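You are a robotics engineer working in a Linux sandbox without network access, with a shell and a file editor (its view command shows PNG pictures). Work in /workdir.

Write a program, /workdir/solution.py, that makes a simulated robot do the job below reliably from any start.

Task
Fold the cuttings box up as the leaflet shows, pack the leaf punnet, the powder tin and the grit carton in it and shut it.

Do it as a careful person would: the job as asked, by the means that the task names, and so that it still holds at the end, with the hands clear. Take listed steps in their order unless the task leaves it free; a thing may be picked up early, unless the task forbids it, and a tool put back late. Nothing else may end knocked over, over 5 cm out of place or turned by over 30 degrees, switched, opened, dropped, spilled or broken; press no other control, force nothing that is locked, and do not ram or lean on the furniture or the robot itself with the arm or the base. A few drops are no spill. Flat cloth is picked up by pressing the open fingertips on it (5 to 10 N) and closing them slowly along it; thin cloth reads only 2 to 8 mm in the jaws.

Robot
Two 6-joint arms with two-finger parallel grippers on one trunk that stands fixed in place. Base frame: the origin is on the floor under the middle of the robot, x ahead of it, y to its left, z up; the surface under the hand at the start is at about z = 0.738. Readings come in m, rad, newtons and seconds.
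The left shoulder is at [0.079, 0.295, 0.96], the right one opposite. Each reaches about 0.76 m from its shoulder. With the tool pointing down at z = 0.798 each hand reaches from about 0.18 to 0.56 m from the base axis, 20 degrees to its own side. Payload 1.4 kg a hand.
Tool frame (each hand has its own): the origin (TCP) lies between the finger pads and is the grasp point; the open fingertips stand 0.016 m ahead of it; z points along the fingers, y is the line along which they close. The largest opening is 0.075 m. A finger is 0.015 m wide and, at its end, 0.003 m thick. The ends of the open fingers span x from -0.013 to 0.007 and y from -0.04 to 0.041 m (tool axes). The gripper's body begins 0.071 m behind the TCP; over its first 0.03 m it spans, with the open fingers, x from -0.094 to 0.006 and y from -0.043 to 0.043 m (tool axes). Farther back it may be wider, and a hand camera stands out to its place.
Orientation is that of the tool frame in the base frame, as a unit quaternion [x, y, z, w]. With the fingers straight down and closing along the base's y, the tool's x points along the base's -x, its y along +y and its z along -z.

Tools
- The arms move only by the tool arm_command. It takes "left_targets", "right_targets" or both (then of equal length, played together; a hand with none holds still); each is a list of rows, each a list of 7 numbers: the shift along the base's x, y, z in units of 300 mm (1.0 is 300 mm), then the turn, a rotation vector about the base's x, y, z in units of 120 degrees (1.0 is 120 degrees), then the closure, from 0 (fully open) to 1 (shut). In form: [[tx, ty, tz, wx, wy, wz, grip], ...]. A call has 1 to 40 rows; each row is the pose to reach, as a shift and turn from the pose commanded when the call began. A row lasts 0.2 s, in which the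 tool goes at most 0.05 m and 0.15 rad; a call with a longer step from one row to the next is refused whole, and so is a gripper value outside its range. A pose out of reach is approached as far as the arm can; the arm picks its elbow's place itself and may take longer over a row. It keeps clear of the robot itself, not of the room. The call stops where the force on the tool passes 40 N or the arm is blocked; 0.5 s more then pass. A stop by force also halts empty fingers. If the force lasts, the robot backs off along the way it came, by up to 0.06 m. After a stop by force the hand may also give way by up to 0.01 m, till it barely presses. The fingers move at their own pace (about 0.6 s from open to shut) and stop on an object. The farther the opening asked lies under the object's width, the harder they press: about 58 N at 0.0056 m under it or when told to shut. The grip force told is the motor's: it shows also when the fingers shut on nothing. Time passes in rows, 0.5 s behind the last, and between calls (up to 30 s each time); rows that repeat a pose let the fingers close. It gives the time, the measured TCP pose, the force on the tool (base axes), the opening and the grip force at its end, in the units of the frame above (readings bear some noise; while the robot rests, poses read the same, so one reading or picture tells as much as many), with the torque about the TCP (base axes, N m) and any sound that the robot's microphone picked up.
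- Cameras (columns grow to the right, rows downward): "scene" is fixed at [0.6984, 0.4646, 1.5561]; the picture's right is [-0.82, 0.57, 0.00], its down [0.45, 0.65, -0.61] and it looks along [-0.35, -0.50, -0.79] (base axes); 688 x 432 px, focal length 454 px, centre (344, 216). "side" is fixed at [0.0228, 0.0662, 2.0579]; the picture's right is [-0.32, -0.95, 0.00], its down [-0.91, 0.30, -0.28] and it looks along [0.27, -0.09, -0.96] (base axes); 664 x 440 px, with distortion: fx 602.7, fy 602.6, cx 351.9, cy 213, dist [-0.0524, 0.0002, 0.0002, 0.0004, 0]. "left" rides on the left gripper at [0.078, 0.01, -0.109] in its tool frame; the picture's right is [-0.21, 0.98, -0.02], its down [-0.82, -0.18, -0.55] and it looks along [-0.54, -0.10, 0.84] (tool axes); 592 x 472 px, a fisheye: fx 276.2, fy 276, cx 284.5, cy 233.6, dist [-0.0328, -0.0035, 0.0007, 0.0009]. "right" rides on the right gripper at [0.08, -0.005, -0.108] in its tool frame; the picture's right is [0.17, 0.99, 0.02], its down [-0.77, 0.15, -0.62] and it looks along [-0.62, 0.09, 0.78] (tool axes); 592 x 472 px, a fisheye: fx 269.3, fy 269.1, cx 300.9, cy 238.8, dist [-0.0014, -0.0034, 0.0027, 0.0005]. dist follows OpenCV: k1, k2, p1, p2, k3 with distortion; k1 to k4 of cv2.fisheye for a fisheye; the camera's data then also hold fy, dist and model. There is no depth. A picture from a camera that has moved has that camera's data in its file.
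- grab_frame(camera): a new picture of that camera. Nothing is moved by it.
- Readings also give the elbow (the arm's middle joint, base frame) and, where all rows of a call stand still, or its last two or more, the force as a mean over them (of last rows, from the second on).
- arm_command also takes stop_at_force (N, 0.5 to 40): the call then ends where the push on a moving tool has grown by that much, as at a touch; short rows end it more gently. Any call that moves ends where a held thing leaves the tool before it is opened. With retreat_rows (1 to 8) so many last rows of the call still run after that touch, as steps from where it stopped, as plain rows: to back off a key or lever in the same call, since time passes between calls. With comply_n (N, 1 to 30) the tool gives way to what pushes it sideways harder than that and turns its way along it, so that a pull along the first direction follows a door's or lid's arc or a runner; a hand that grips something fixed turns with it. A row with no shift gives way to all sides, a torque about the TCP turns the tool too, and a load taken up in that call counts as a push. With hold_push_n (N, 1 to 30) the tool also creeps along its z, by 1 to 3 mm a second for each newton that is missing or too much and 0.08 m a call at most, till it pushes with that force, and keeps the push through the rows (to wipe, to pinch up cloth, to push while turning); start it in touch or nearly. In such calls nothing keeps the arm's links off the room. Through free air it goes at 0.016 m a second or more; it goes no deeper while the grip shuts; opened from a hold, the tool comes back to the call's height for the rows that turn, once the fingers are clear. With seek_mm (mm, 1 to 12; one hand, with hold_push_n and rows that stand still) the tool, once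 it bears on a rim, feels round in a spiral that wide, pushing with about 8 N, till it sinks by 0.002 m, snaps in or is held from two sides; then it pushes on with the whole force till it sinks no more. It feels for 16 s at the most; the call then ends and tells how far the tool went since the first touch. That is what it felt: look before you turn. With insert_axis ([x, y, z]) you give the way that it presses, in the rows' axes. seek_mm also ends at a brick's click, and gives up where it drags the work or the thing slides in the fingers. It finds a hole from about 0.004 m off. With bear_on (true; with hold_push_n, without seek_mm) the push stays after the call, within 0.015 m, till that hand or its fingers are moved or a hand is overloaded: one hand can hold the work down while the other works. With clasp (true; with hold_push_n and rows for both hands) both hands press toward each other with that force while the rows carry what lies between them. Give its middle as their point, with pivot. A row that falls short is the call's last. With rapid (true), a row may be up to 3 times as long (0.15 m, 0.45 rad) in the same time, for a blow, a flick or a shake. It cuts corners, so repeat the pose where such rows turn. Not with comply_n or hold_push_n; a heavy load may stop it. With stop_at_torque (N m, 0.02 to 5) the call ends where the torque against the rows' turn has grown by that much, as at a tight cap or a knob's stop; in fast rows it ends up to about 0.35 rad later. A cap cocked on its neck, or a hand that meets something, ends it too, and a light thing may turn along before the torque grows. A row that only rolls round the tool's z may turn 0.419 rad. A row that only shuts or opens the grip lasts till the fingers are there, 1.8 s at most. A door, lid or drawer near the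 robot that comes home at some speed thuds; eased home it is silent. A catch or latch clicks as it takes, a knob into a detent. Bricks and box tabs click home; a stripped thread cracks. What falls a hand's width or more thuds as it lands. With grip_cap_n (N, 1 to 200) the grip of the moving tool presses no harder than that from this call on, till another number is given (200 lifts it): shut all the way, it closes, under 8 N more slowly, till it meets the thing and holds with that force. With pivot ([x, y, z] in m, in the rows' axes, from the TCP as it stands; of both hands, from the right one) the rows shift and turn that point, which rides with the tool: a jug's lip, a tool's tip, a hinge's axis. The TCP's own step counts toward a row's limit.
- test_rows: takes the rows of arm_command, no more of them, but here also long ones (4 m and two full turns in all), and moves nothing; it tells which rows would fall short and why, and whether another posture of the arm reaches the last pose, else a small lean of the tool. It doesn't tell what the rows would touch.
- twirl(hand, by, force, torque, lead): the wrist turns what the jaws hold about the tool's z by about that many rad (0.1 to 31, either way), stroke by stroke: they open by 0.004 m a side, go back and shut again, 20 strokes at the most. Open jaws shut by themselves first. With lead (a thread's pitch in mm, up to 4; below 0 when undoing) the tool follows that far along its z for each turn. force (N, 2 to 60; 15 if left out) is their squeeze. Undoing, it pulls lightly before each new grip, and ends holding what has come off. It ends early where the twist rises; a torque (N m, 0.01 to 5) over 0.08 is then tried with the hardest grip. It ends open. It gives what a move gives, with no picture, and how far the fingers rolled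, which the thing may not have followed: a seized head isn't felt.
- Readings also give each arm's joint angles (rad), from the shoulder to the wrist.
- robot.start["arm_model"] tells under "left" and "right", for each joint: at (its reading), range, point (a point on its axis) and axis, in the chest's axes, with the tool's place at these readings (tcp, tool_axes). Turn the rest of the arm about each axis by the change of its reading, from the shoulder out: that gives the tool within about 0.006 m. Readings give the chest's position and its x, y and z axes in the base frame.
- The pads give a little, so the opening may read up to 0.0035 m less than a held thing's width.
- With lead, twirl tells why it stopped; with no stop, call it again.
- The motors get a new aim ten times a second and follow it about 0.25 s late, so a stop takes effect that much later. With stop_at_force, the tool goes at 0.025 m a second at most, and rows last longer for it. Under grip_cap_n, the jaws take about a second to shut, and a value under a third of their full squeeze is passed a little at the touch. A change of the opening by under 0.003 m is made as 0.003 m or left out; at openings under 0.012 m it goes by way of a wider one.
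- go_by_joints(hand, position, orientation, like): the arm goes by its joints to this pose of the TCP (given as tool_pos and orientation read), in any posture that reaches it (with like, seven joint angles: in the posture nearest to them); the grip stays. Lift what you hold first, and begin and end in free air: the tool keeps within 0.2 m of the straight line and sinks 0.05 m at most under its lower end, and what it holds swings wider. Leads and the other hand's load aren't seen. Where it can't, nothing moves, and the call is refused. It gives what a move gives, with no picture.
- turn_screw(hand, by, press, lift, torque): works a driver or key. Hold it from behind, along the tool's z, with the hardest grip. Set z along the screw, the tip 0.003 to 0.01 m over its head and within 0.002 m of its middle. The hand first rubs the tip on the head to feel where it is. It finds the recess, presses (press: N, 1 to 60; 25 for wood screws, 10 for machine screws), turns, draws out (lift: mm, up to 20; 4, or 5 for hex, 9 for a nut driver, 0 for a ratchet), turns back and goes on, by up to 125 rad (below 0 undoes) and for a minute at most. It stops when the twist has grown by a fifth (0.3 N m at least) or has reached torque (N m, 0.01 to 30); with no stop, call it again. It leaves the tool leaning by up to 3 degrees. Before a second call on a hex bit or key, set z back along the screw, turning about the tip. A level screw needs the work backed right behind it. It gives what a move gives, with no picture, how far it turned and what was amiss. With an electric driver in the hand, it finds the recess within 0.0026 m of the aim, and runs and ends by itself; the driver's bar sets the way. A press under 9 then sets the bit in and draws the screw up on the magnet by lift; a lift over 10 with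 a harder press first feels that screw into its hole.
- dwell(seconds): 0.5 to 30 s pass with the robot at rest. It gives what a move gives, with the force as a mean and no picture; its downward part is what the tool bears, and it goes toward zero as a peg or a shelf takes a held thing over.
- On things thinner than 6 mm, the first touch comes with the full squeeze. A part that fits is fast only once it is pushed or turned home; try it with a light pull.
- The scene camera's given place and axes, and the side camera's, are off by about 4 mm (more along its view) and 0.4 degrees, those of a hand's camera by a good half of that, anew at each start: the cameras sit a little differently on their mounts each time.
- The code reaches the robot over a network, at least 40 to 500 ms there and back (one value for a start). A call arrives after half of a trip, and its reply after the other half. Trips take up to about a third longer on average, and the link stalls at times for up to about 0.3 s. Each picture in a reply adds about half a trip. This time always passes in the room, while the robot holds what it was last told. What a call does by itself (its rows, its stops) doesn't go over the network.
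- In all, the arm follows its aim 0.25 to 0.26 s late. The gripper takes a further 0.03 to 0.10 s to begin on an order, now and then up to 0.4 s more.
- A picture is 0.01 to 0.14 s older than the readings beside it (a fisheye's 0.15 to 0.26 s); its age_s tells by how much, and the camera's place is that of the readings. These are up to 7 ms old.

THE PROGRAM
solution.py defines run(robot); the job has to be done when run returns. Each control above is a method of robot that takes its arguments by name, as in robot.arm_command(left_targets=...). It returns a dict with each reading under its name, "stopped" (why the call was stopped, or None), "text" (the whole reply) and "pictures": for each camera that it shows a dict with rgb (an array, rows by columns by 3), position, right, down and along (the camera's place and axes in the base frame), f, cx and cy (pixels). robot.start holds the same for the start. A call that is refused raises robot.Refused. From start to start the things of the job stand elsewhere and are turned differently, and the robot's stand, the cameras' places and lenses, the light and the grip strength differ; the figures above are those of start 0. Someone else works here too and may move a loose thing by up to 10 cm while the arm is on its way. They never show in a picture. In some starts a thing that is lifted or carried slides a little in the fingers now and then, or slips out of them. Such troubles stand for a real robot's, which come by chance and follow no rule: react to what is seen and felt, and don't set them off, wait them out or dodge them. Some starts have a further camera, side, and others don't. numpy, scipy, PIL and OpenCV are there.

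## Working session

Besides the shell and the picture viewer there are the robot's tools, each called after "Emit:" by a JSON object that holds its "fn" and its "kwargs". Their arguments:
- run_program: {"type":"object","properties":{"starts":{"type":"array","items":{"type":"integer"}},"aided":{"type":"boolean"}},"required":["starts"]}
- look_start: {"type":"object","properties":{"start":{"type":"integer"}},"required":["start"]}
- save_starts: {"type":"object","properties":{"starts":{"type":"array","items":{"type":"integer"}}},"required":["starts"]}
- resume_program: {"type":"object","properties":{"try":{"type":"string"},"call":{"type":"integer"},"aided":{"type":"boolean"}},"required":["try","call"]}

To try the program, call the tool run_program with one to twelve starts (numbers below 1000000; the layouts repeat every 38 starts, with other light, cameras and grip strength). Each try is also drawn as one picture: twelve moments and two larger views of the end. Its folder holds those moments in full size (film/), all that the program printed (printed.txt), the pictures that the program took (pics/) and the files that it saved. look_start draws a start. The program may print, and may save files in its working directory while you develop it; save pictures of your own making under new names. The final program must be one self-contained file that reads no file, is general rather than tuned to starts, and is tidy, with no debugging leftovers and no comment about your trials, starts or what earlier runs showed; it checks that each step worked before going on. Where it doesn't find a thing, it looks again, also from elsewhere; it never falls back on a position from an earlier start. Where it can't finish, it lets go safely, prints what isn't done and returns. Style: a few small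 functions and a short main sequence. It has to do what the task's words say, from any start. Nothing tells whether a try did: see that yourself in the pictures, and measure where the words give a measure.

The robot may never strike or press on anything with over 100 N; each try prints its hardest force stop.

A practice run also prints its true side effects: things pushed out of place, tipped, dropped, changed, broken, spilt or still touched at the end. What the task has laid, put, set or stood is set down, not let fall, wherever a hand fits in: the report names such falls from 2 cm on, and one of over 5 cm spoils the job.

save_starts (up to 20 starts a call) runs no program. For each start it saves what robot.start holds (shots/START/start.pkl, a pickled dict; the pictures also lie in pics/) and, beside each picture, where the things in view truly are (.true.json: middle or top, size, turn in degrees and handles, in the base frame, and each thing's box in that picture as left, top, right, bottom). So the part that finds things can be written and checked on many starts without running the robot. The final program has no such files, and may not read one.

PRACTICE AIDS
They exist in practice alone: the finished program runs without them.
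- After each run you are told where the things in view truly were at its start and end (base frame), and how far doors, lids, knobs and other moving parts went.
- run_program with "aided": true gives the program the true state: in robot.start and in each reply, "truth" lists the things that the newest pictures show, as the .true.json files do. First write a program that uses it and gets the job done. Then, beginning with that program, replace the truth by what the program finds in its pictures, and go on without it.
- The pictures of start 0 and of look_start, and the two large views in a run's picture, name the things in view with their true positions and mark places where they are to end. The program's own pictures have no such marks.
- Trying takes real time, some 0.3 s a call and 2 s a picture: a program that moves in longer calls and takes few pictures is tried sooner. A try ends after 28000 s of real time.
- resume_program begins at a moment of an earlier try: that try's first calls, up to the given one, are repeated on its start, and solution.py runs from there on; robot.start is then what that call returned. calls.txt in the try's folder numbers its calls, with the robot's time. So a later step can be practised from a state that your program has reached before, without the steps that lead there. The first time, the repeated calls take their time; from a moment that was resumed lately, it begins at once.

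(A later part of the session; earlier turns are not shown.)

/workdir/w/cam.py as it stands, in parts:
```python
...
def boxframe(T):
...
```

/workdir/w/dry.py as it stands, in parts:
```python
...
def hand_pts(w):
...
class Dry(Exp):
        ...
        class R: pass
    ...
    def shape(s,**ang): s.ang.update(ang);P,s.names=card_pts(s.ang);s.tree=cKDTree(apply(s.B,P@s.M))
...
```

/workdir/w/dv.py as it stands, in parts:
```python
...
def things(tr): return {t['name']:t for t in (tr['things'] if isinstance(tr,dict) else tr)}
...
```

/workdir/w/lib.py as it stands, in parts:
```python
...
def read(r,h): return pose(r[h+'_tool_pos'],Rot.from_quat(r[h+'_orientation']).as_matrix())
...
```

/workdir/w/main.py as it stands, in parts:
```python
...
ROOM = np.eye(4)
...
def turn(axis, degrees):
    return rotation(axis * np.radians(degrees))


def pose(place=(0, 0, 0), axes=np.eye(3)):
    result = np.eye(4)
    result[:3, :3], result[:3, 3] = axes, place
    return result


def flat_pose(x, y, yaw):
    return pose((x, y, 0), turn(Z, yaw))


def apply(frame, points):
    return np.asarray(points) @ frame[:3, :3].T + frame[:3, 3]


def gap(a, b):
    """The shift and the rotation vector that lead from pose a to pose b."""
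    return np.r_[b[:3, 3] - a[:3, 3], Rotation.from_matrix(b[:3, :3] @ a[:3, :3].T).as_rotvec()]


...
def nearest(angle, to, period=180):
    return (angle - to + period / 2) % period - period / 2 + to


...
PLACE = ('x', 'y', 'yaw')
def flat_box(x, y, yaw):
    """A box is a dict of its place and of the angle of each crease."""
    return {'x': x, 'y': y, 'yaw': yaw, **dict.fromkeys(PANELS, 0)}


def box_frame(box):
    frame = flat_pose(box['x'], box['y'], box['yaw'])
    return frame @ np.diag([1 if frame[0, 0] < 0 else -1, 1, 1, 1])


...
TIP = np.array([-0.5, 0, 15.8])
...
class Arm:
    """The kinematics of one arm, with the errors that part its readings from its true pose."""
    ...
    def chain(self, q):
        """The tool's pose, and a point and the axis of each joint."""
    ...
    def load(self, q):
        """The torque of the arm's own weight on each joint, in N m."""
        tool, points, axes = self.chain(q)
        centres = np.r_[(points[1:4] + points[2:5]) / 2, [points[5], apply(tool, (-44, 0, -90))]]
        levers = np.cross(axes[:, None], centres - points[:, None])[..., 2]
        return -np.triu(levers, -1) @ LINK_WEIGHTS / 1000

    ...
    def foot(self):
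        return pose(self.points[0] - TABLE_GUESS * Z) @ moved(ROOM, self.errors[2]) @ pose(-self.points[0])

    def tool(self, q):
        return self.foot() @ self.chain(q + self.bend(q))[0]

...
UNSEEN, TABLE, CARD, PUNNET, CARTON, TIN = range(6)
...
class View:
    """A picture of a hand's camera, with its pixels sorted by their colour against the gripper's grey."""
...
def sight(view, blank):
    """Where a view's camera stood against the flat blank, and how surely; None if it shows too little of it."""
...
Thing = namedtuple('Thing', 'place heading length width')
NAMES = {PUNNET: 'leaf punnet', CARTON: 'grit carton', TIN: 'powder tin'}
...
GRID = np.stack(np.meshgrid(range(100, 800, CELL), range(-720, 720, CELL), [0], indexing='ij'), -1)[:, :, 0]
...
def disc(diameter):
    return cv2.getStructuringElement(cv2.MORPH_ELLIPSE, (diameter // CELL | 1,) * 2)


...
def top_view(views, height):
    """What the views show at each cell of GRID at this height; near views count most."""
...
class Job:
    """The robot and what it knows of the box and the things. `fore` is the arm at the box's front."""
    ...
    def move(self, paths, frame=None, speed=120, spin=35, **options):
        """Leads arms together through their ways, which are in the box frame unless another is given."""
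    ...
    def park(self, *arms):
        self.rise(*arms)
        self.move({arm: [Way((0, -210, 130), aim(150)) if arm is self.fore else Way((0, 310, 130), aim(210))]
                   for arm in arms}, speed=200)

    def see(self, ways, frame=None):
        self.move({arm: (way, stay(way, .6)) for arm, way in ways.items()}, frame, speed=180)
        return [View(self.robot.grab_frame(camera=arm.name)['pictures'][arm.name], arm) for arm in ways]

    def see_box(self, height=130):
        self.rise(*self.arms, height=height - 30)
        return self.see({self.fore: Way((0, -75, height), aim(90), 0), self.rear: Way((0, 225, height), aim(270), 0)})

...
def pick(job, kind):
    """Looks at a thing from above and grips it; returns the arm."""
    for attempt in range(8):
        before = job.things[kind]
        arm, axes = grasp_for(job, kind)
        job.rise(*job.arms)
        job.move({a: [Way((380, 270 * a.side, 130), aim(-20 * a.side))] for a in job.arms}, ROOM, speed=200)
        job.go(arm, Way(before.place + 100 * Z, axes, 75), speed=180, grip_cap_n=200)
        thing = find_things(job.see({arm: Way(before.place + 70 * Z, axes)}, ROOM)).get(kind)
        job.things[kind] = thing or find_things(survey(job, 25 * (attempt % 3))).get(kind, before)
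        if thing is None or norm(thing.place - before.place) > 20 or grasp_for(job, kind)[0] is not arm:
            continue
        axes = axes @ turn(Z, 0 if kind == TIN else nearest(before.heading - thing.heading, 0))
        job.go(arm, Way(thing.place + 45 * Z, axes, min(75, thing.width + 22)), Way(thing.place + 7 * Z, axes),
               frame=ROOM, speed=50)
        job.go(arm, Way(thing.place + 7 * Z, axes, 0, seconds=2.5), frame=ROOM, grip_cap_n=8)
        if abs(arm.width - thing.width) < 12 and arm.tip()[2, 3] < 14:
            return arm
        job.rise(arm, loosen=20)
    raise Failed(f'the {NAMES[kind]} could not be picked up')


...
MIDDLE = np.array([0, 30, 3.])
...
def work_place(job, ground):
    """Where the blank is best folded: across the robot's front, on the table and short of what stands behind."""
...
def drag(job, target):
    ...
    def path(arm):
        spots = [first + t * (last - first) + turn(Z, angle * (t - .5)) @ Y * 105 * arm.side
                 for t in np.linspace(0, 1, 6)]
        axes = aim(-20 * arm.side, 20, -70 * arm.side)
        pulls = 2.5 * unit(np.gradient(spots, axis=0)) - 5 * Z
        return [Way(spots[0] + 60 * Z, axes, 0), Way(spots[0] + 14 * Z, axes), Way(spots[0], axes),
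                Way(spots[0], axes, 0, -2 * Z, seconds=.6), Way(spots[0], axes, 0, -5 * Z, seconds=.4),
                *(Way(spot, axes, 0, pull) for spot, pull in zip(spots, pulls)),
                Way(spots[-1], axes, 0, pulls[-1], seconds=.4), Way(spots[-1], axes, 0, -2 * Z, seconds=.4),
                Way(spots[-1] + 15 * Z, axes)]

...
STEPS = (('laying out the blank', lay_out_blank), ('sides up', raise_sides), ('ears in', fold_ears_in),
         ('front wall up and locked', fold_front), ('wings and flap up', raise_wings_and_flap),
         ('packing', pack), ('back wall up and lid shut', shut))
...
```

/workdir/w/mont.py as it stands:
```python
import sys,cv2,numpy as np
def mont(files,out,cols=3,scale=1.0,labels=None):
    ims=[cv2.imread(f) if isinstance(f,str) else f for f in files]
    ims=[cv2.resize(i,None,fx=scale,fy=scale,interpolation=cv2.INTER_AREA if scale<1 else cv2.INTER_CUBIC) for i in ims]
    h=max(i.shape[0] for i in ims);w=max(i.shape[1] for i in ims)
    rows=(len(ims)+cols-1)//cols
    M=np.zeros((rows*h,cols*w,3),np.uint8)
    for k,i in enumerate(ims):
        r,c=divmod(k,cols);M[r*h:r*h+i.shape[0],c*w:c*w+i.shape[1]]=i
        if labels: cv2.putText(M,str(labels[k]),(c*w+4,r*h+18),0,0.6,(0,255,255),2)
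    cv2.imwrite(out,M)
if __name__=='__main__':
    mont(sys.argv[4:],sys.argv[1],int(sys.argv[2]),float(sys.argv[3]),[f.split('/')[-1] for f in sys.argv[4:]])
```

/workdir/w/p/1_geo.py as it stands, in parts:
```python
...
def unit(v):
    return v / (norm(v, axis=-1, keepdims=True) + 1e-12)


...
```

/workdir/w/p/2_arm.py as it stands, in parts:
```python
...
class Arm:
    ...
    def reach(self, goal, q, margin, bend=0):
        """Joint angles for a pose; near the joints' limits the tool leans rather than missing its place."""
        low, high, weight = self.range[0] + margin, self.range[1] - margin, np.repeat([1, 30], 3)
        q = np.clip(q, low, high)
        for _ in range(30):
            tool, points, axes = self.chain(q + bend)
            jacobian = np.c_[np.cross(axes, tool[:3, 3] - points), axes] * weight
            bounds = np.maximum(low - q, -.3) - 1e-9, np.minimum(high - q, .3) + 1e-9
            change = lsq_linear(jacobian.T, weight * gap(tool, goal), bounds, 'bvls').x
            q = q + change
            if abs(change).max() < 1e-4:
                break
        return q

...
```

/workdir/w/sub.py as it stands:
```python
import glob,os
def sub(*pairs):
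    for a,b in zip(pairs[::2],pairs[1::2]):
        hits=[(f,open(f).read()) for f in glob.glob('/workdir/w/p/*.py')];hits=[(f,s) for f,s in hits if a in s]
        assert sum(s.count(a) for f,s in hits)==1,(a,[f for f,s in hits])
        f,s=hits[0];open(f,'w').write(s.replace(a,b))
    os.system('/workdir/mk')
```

```bash
cd /workdir/w; python - <<'E'
from sub import sub
sub("axes, 75), speed=180, grip_cap_n=200)","axes, 75), frame=ROOM, speed=180, grip_cap_n=200)")
E
cat > dry2.py <<'E'
"""kinematic dry run of main.py: python dry2.py first_step last_step starts..."""
from dv import *
import main,sys
from dry import hand_pts
from scipy.spatial import cKDTree
def caller():
    f=sys._getframe(2)
    while f.f_code.co_name in('go','both','move','send','see','rise','park','<listcomp>','see_box'): f=f.f_back
    return f'{f.f_code.co_name}:{f.f_lineno}'
def cloud(a,q,w):
    T=a.tool(q)@pose(TIP);_,p,ax=a.chain(q);p=apply(a.foot(),p);u=ax[4]*np.sign(ax[4]@(p[4]-p[5]))
    return T,apply(T,1000*hand_pts(round(w))),np.r_[np.linspace(p[2],p[3],20),np.linspace(p[3],p[4],5),np.linspace(p[4],p[4]+65*u,4)]
row0=Arm.row
def row(a,goal,push,at):
    r=row0(a,goal,push,at);return (*r,a.q_goal,goal,a.opening or 2*abs(at[1]))
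Arm.row=row
def send(job,rows,options):
    o=OUT.setdefault(caller(),dict(arms=99,leaf=99,xmin=999,lean=0,miss=0,jump=0,t=0));n=len(next(iter(rows.values())));o['t']+=n*.2+.8
    for i in range(n):
        C=[]
        for a in job.arms:
            if a in rows:
                _,dq,_,a.q,g,a.width=rows[a][i];o['jump']=max(o['jump'],abs(dq).max())
            if i%2 and i<n-1: continue
            T,P,L=cloud(a,a.q,a.width);C+=[P,L]
            if a in rows:
                e=gap(T,g);o['miss']=max(o['miss'],norm(e[:3]));o['lean']=max(o['lean'],np.degrees(norm(e[3:])))
                o['leaf']=min(o['leaf'],LEAF.query(P,distance_upper_bound=60)[0].min(),LEAF.query(L)[0].min()-38);o['xmin']=min(o['xmin'],P[P[:,2]<165,0].min(initial=999))
        if C:
            A,a,B,b=C;tA=cKDTree(A);tB=cKDTree(B)
            o['arms']=min(o['arms'],tA.query(B,distance_upper_bound=40)[0].min(),tA.query(b)[0].min()-36,tB.query(a)[0].min()-36,norm(a[:,None]-b,axis=2).min()-72)
    for a in rows:
        if options.get('grip_cap_n')==8 or (a.opening==0 and getattr(a,'has',0)): a.width=46;a.has=1
        else: a.has=0
Job.send=send
def see(job,ways,frame=None): job.move({a:(w,) for a,w in ways.items()},frame,speed=180);return []
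Job.see=see
def look(job,hoped,height=130): job.see_box(height);job.box.update(hoped);job.clicks=2;job.park(*job.arms)
Job.look=look
drag0=main.drag;put0=main.put_in
def drag(job,target):
    drag0(job,target);b=dict(job.box);b['yaw']+=np.clip(target['yaw']-b['yaw'],-40,40);d=apply(box_frame(target),MIDDLE)-apply(box_frame(b),MIDDLE);b['x']+=d[0];b['y']+=d[1];job.box=b
def put_in(job,kind,x,y): put0(job,kind,x,y);job.things[kind]=job.things[kind]._replace(place=apply(job.frame,(x,y,0)))
main.drag=drag;main.put_in=put_in;main.learn_arms=lambda *a:True;main.find_blank=lambda v:job.box;main.fit_box=lambda b,*a:(b,999);main.find_things=lambda v,*a:dict(job.things)
main.top_view=lambda *a:GROUND
for s in map(int,sys.argv[3:]):
    d,T=load(s);c,R=boxframe(T);tb=flat_box(c[0]*1e3,c[1]*1e3,np.degrees(np.arctan2(R[1,0],R[0,0])));OUT={}
    V=[View(d['pictures'][h],Arm(d,h)) for h in('left','right')]
    for v in V: x=sight(v,tb);v.camera=flat_pose(*map(tb.get,PLACE))@x.camera
    GROUND=top_view(V,0);GROUND[(GROUND==UNSEEN)&(GRID[...,0]>350)]=TABLE
    t=T['box leaflet'];Q=turn(Z,nearest(t['yaw']+90,0));w,dp,h=np.array(t['size'])*1e3
    LP=np.array([(-dp/2+130*u,y,h*u) for u in np.linspace(0,1,50) for y in np.linspace(-w/2,w/2,70)])@Q.T+np.array(t['centre'])*[1e3,1e3,0];LEAF=cKDTree(LP)
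    class Rb: start=d
    job=Job(Rb);job.box=tb;job.things={k:Thing(np.array(T[n]['centre'])*[1e3,1e3,0],T[n].get('yaw',0),*np.array(T[n]['size'][:2])*1e3) for k,n in NAMES.items()};first=dict(job.things)
    STEPS[0][1](job);mv=[(k,first[k].place[:2].astype(int).tolist(),job.things[k].place[:2].astype(int).tolist()) for k in NAMES if first[k] is not job.things[k]]
    if int(sys.argv[1]): OUT={}
    for _,f in STEPS[max(1,int(sys.argv[1])):int(sys.argv[2])+1]: f(job)
    print(f"== {s} lim",*work_place.limits,'foot',int(LP[abs(LP[:,1])<180,0].min()),'x',job.box['x'],'time',int(sum(o['t'] for o in OUT.values())),*mv)
    for k,o in OUT.items():
        bad=[f'{n}={o[n]:.1f}' for n,b in(('arms',o['arms']<10),('leaf',o['leaf']<12),('xmin',o['xmin']<165),('lean',o['lean']>12),('miss',o['miss']>2),('jump',o['jump']>.3)) if b]
        if bad: print('  ',k,*bad,flush=True)
E
python dry2.py 0 6 8 27 26; (python dry2.py 0 0 $(seq 0 18) > o1.txt &  python dry2.py 0 0 $(seq 19 37) > o2.txt; wait); cat o1.txt o2.txt | cut -c1-170
```

```text
Traceback (most recent call last):
  File "/workdir/w/dry2.py", line 51, in <module>
    t=T['box leaflet'];Q=turn(Z,nearest(t['yaw']+90,0));w,dp,h=np.array(t['size'])*1e3
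      ~^^^^^^^^^^^^^^^
KeyError: 'box leaflet'
Traceback (most recent call last):
  File "/workdir/w/dry2.py", line 51, in <module>
    t=T['box leaflet'];Q=turn(Z,nearest(t['yaw']+90,0));w,dp,h=np.array(t['size'])*1e3
      ~^^^^^^^^^^^^^^^
KeyError: 'box leaflet'
Traceback (most recent call last):
  File "/workdir/w/dry2.py", line 51, in <module>
    t=T['box leaflet'];Q=turn(Z,nearest(t['yaw']+90,0));w,dp,h=np.array(t['size'])*1e3
      ~^^^^^^^^^^^^^^^
KeyError: 'box leaflet'
```

```bash
cd /workdir/w; grep -l leaflet ../shots/*/pics/*.json | wc -l; python - <<'E'
s=open('dry2.py').read()
a=s.index("    t=T['box leaflet']");b=s.index("    class Rb")
s=s[:a]+'''    m=cv2.morphologyEx(np.uint8((GROUND==PUNNET)&(GRID[...,0]>490)&(abs(GRID[...,1])<330)),cv2.MORPH_OPEN,disc(10));n,lab,st,_=cv2.connectedComponentsWithStats(m)
    m=np.isin(lab,[i for i in range(1,n) if st[i,4]>500])&(norm(GRID-np.array(T['leaf punnet']['centre'])*[1e3,1e3,0],axis=-1)>70)
    F=np.array([GRID[m[:,j].argmax(),j] for j in range(0,m.shape[1],3) if m[:,j].any()]+[(800,0,0)]);LP=np.concatenate([F+u*np.array([130,0,265]) for u in np.linspace(0,1,50)]);LEAF=cKDTree(LP)
'''+s[b:]
open('dry2.py','w').write(s)
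E
python dry2.py 0 6 8 27 26; (python dry2.py 0 0 $(seq 0 18) > o1.txt &  python dry2.py 0 0 $(seq 19 37) > o2.txt; wait); cat o1.txt o2.txt | cut -c1-170 | grep -v lay_out
```

```text
0
== 8 lim 244 620 foot 620 x 385.0 time 732
   nip:820 jump=0.4
   nip:825 jump=0.3
   swing:845 arms=-8.8
   swing:849 arms=4.8
   swing:851 arms=-1.2
   swing:853 arms=-9.1
   lock_front:944 arms=-9.2
   lock_front:947 arms=-8.8
   packed:1008 jump=0.3
== 27 lim 260 520 foot 520 x 365.0 time 809 (3, [338, -347], [386, -398]) (4, [302, 209], [312, 440]) (5, [397, 240], [380, 360])
   set_down:657 arms=0.2
   set_down:658 arms=0.4
   set_down:661 arms=0.3
   nip:820 leaf=8.5
   nip:821 leaf=3.1
   swing:845 arms=-10.5 leaf=-10.9
   swing:846 leaf=-12.3
   swing:847 leaf=-3.2
   swing:849 arms=2.2
   swing:851 arms=-3.0
   swing:853 arms=-10.9
   lock_front:944 arms=-10.1
   lock_front:947 arms=-9.6
   put_in:998 arms=7.8
   packed:1008 arms=1.0 jump=0.3
   start_back_wall:1046 leaf=-5.1
   start_back_wall:1047 leaf=-5.1
   start_back_wall:1053 leaf=-5.1
== 26 lim 324 730 foot 800 x 412.0 time 788 (4, [502, 270], [380, 360]) (5, [611, 247], [412, 460])
   pick:640 lean=18.7 miss=3.4 jump=0.4
   pick:641 lean=17.2 miss=3.7
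   pick:646 lean=16.8 miss=3.6
   pick:648 lean=15.1 miss=3.2
   set_aside:672 miss=2.2
   nip:820 jump=0.4
   nip:825 jump=0.3
   swing:845 arms=-6.4
   swing:849 arms=8.3
   swing:851 arms=0.7
   swing:853 arms=-6.7
   lock_front:944 arms=-7.8
   lock_front:947 arms=-7.3
   packed:1008 jump=0.3
== 0 lim 250 558 foot 558 x 385.0 time 123 (3, [358, -304], [380, -360]) (4, [577, 160], [456, 400])
== 1 lim 204 666 foot 662 x 385.0 time 135 (4, [551, 258], [312, 440]) (5, [367, 263], [380, 360])
   pick:640 jump=0.3
== 2 lim 256 698 foot 698 x 385.0 time 136 (3, [474, 241], [348, 460]) (5, [380, 263], [380, 360])
== 3 lim 220 622 foot 624 x 385.0 time 127 (4, [521, 317], [306, 332]) (5, [548, -212], [380, -362])
   pick:646 leaf=10.5
   pick:648 leaf=10.5
== 4 lim 234 592 foot 592 x 385.0 time 124 (4, [557, 344], [410, 448]) (5, [333, -247], [380, -360])
   pick:646 leaf=10.1
   pick:648 leaf=10.1
== 5 lim 260 714 foot 714 x 385.0 time 132 (3, [364, 309], [380, 360]) (5, [331, 52], [348, 460])
   drag:771 miss=2.3
   drag:772 miss=2.2
== 6 lim 204 674 foot 674 x 385.0 time 104 (5, [249, 113], [458, 416])
== 7 lim 210 558 foot 558 x 385.0 time 104 (5, [571, 216], [358, 436])
== 8 lim 244 620 foot 620 x 385.0 time 76
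== 9 lim 298 800 foot 800 x 393.0 time 105 (5, [331, 269], [380, 360])
== 10 lim 226 648 foot 650 x 385.0 time 154 (3, [256, -413], [320, -446]) (4, [360, 279], [380, 360]) (5, [298, 167], [480, 392])
== 11 lim 272 710 foot 712 x 385.0 time 160 (3, [357, 35], [480, 328]) (4, [603, 185], [380, 360]) (5, [464, 127], [412, 460])
   pick:640 lean=17.9 miss=3.4 jump=0.3
   pick:641 lean=16.4 miss=3.5
   pick:646 lean=16.0 miss=3.4
   pick:648 lean=14.3 miss=3.0
   set_aside:672 miss=2.1 jump=0.3
== 12 lim 256 668 foot 668 x 385.0 time 153 (3, [531, -375], [382, -388]) (4, [414, 256], [380, 360]) (5, [619, 249], [312, 440])
   pick:640 lean=20.5 miss=3.7 jump=0.4
   pick:641 lean=19.0 miss=4.0
   pick:646 lean=18.6 miss=3.9
   pick:648 lean=16.9 miss=3.6
   set_aside:672 miss=2.4 jump=0.3
== 13 lim 266 630 foot 630 x 385.0 time 77
== 14 lim 208 662 foot 662 x 385.0 time 126 (4, [322, 224], [312, 440]) (5, [406, 285], [380, 360])
== 15 lim 168 598 foot 598 x 383.953015098925 time 125 (4, [257, -317], [380, -360]) (5, [243, 312], [380, 360])
== 16 lim 236 702 foot 702 x 385.0 time 132 (3, [304, 102], [426, 408]) (4, [554, -247], [380, -360])
   set_aside:672 jump=0.3
== 17 lim 168 610 foot 610 x 385.0 time 152 (3, [288, -455], [410, -486]) (4, [343, 187], [380, 360]) (5, [504, 53], [480, 328])
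   pick:640 jump=0.4
== 18 lim 258 800 foot 800 x 385.0 time 128 (4, [366, -223], [380, -360]) (5, [271, 351], [450, 452])
== 19 lim 280 724 foot 724 x 385.0 time 153 (3, [335, 209], [312, 440]) (4, [527, 324], [380, 360]) (5, [440, -354], [376, -370])
== 20 lim 310 702 foot 702 x 405.0 time 127 (3, [422, -291], [380, -360]) (4, [601, 291], [488, 378])
== 21 lim 160 550 foot 550 x 385.0 time 157 (3, [273, -68], [312, -440]) (4, [290, -220], [380, -360]) (5, [227, 279], [358, 502])
   pick:646 xmin=163.3
   pick:648 xmin=163.3
   set_aside:672 xmin=163.3
== 22 lim 238 664 foot 664 x 385.0 time 128 (3, [393, 226], [380, 360]) (5, [298, 106], [480, 328])
== 23 lim 184 618 foot 616 x 385.0 time 121 (3, [285, 298], [380, 370]) (5, [382, 264], [474, 322])
== 24 lim 250 520 foot 520 x 365.0 time 126 (4, [333, 380], [386, 410]) (5, [538, 185], [480, 362])
   pick:640 jump=0.4
== 25 lim 224 662 foot 662 x 385.0 time 127 (3, [570, 343], [380, 402]) (5, [525, -330], [380, -360])
   pick:640 jump=0.3
   set_aside:672 jump=0.3
== 26 lim 324 730 foot 800 x 412.0 time 130 (4, [502, 270], [380, 360]) (5, [611, 247], [412, 460])
   pick:640 lean=18.7 miss=3.4 jump=0.4
   pick:641 lean=17.2 miss=3.7
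   pick:646 lean=16.8 miss=3.6
   pick:648 lean=15.1 miss=3.2
   set_aside:672 miss=2.2
== 27 lim 260 520 foot 520 x 365.0 time 150 (3, [338, -347], [386, -398]) (4, [302, 209], [312, 440]) (5, [397, 240], [380, 360])
== 28 lim 318 682 foot 682 x 412.0 time 149 (3, [379, 304], [484, 390]) (4, [455, -226], [398, -360]) (5, [552, 447], [380, 410])
   pick:640 jump=0.3
   set_aside:672 jump=0.3
== 29 lim 266 618 foot 618 x 385.0 time 135 (3, [314, 231], [312, 440]) (5, [439, 278], [380, 360])
== 30 lim 244 660 foot 660 x 385.0 time 137 (3, [271, -468], [380, -360]) (4, [316, 231], [358, 404])
== 31 lim 296 720 foot 720 x 391.0 time 125 (3, [474, 398], [430, 430]) (5, [534, -423], [380, -360])
   pick:640 jump=0.3
   set_aside:672 jump=0.3
== 32 lim 168 554 foot 554 x 385.0 time 153 (3, [252, -388], [380, -360]) (4, [495, 92], [312, 440]) (5, [539, 268], [380, 360])
   pick:640 jump=0.4
   set_aside:672 jump=0.3
   drag:771 xmin=127.5
   drag:772 xmin=127.5
== 33 lim 270 800 foot 800 x 385.0 time 108 (3, [479, 185], [428, 408])
   drag:771 miss=2.0 jump=0.3
== 34 lim 304 736 foot 736 x 399.0 time 101 (5, [548, 298], [380, 360])
   pick:640 jump=0.3
   set_aside:672 jump=0.3
== 35 lim 254 800 foot 800 x 385.0 time 157 (3, [520, -411], [380, -366]) (4, [360, 260], [380, 360]) (5, [295, 63], [348, 460])
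== 36 lim 188 650 foot 648 x 385.0 time 134 (4, [362, 253], [332, 372]) (5, [311, -272], [380, -360])
== 37 lim 250 604 foot 604 x 385.0 time 101 (3, [262, 270], [352, 370])
```

```bash
cd /workdir/w; python - <<'E'
from sub import sub
sub("np.repeat([1, 30], 3)","np.repeat([1, 16], 3)","aim(-20 * arm.side, 20, -70 * arm.side)","aim(-65 * arm.side, 20, -85 * arm.side)","(380, 270 * a.side, 130)","(360, 320 * a.side, 130)")
s=open('dry2.py').read()
s=s.replace("""    return T,apply(T,1000*hand_pts(round(w))),np.r_[np.linspace(p[2],p[3],20),np.linspace(p[3],p[4],5),np.linspace(p[4],p[4]+65*u,4)]""",
"""    e=unit(np.cross(u,ax[3]));an=np.linspace(0,6.28,16)[:,None];M=np.concatenate([p[4]+u*l+r*(np.cos(an)*e+np.sin(an)*np.cross(u,e)) for l,r in((40,32),(55,32),(70,32),(85,32),(100,32),(100,16))])
    return T,np.r_[apply(T,1000*hand_pts(round(w))),M],np.r_[np.linspace(p[2],p[3],20),np.linspace(p[3],p[4],5)]""")
s=s.replace("return f'{f.f_code.co_name}:{f.f_lineno}'","return f'{f.f_code.co_name}:{f.f_lineno}'+str(f.f_locals.get('crease',''))").replace("o['jump']>.3","o['jump']>.42").replace("o['arms']<10","o['arms']<14")
open('dry2.py','w').write(s)
E
python dry2.py 0 6 8 27 26 | cut -c1-150;python dry2.py 0 0 32 33 5 30 | cut -c1-150; ./../lg 037 2>/dev/null| grep -c leant; grep -l leant ../runs/0[345]*/log.txt
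```

```text
== 8 lim 244 620 foot 620 x 385.0 time 734
   look:39 arms=9.9
   lock_front:944 arms=0.2
   lock_front:947 arms=0.7
   swing:845[-77.  208.    1.5] arms=1.1
   swing:851[-77.  208.    1.5] arms=4.3
   swing:853[-77.  208.    1.5] arms=2.5
   swing:845[ 77.  208.    1.5] arms=6.3
   swing:849[  0.  248.    1.5] arms=2.4
   swing:851[  0.  248.    1.5] arms=7.5
   start_back_wall:1050 arms=8.9
== 27 lim 260 520 foot 520 x 365.0 time 810 (3, [338, -347], [386, -398]) (4, [302, 209], [312, 440]) (5, [397, 240], [380, 360])
   look:39 arms=4.7
   nip:820[-81.5 -20.    1.5] leaf=2.0
   nip:821[-81.5 -20.    1.5] leaf=0.6
   nip:824[-81.5 -20.    1.5] leaf=6.0
   swing:845[-81.5 -40.    1.5] leaf=1.9
   swing:846[-81.5 -40.    1.5] leaf=0.7
   swing:847[-81.5 -40.    1.5] leaf=1.7
   swing:848[-81.5 -40.    1.5] leaf=7.1
   lock_front:944 arms=-2.8
   lock_front:947 arms=-2.3
   nip:820[-77.  200.    1.5] leaf=2.1
   nip:821[-77.  200.    1.5] leaf=2.2
   nip:824[-77.  200.    1.5] leaf=5.6
   swing:845[-77.  208.    1.5] arms=1.5 leaf=1.2
   swing:846[-77.  208.    1.5] leaf=1.4
   swing:847[-77.  208.    1.5] leaf=1.4
   swing:848[-77.  208.    1.5] leaf=6.5
   swing:851[-77.  208.    1.5] arms=1.9
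   swing:853[-77.  208.    1.5] arms=2.0
   swing:845[ 77.  208.    1.5] arms=3.1
   swing:849[  0.  248.    1.5] arms=5.2
   swing:851[  0.  248.    1.5] arms=6.3
   start_back_wall:1046 leaf=1.3
   start_back_wall:1047 leaf=1.3
   start_back_wall:1050 arms=10.8
   start_back_wall:1053 leaf=1.3
== 26 lim 324 730 foot 800 x 412.0 time 790 (4, [502, 270], [380, 360]) (5, [611, 247], [412, 460])
   pick:640 lean=18.9 miss=4.3
   pick:641 lean=17.4 miss=4.5
   pick:646 lean=17.0 miss=4.4
   pick:648 lean=15.2 miss=3.9
   set_aside:672 miss=2.7
   lock_front:944 arms=3.0
   lock_front:947 arms=3.5
   swing:845[-77.  208.    1.5] arms=2.1
   swing:851[-77.  208.    1.5] arms=1.2
   swing:853[-77.  208.    1.5] arms=1.2
   swing:845[ 77.  208.    1.5] arms=9.9
   swing:849[  0.  248.    1.5] arms=3.1
   swing:851[  0.  248.    1.5] arms=8.0
   start_back_wall:1050 arms=9.7
== 32 lim 168 554 foot 554 x 385.0 time 154 (3, [252, -388], [380, -360]) (4, [495, 92], [312, 440]) (5, [539, 268], [380, 360])
   pick:646 leaf=7.3
   pick:648 leaf=7.3
   lay_out_blank:796 leaf=12.0
== 33 lim 270 800 foot 800 x 385.0 time 109 (3, [479, 185], [428, 408])
   drag:771 lean=12.1 miss=3.1
   drag:772 miss=2.9
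== 5 lim 260 714 foot 714 x 385.0 time 133 (3, [364, 309], [380, 360]) (5, [331, 52], [348, 460])
   drag:771 lean=13.1 miss=3.4
   drag:772 lean=12.4 miss=3.2
== 30 lim 244 660 foot 660 x 385.0 time 140 (3, [271, -468], [380, -360]) (4, [316, 231], [358, 404])
0
../runs/047_start8/log.txt
```

```bash
cd /workdir; ls; ls w w/p
```

```text
lg
mk
pics
runs
shots
solution.py
start0
w
w:
__pycache__
a.png
b.png
cal1.pkl
cal1.py
cal2.py
cal_0_left.npy
cal_0_right.npy
cal_23_left.npy
cal_23_right.npy
cal_8_left.npy
cal_8_right.npy
cam.py
dr
dry.py
dry2.py
dv.py
exp.py
fr.py
geo.py
geo2.py
job.py
job_056.py
kp.py
lib.py
log.txt
main.py
mo.py
mo_056.py
mont.py
newcal0.pkl
newcal23.pkl
newcal8.pkl
o1.txt
o2.txt
p
sub.py
survey.py
t.py
t1.py
t2.py
t3.py
t4.py
t5.py
tipshape.py
top.py

w/p:
1_geo.py
2_arm.py
3_see.py
4_things.py
5_move.py
5z_carry.py
6_ready.py
7_fold.py
8_shut.py
```

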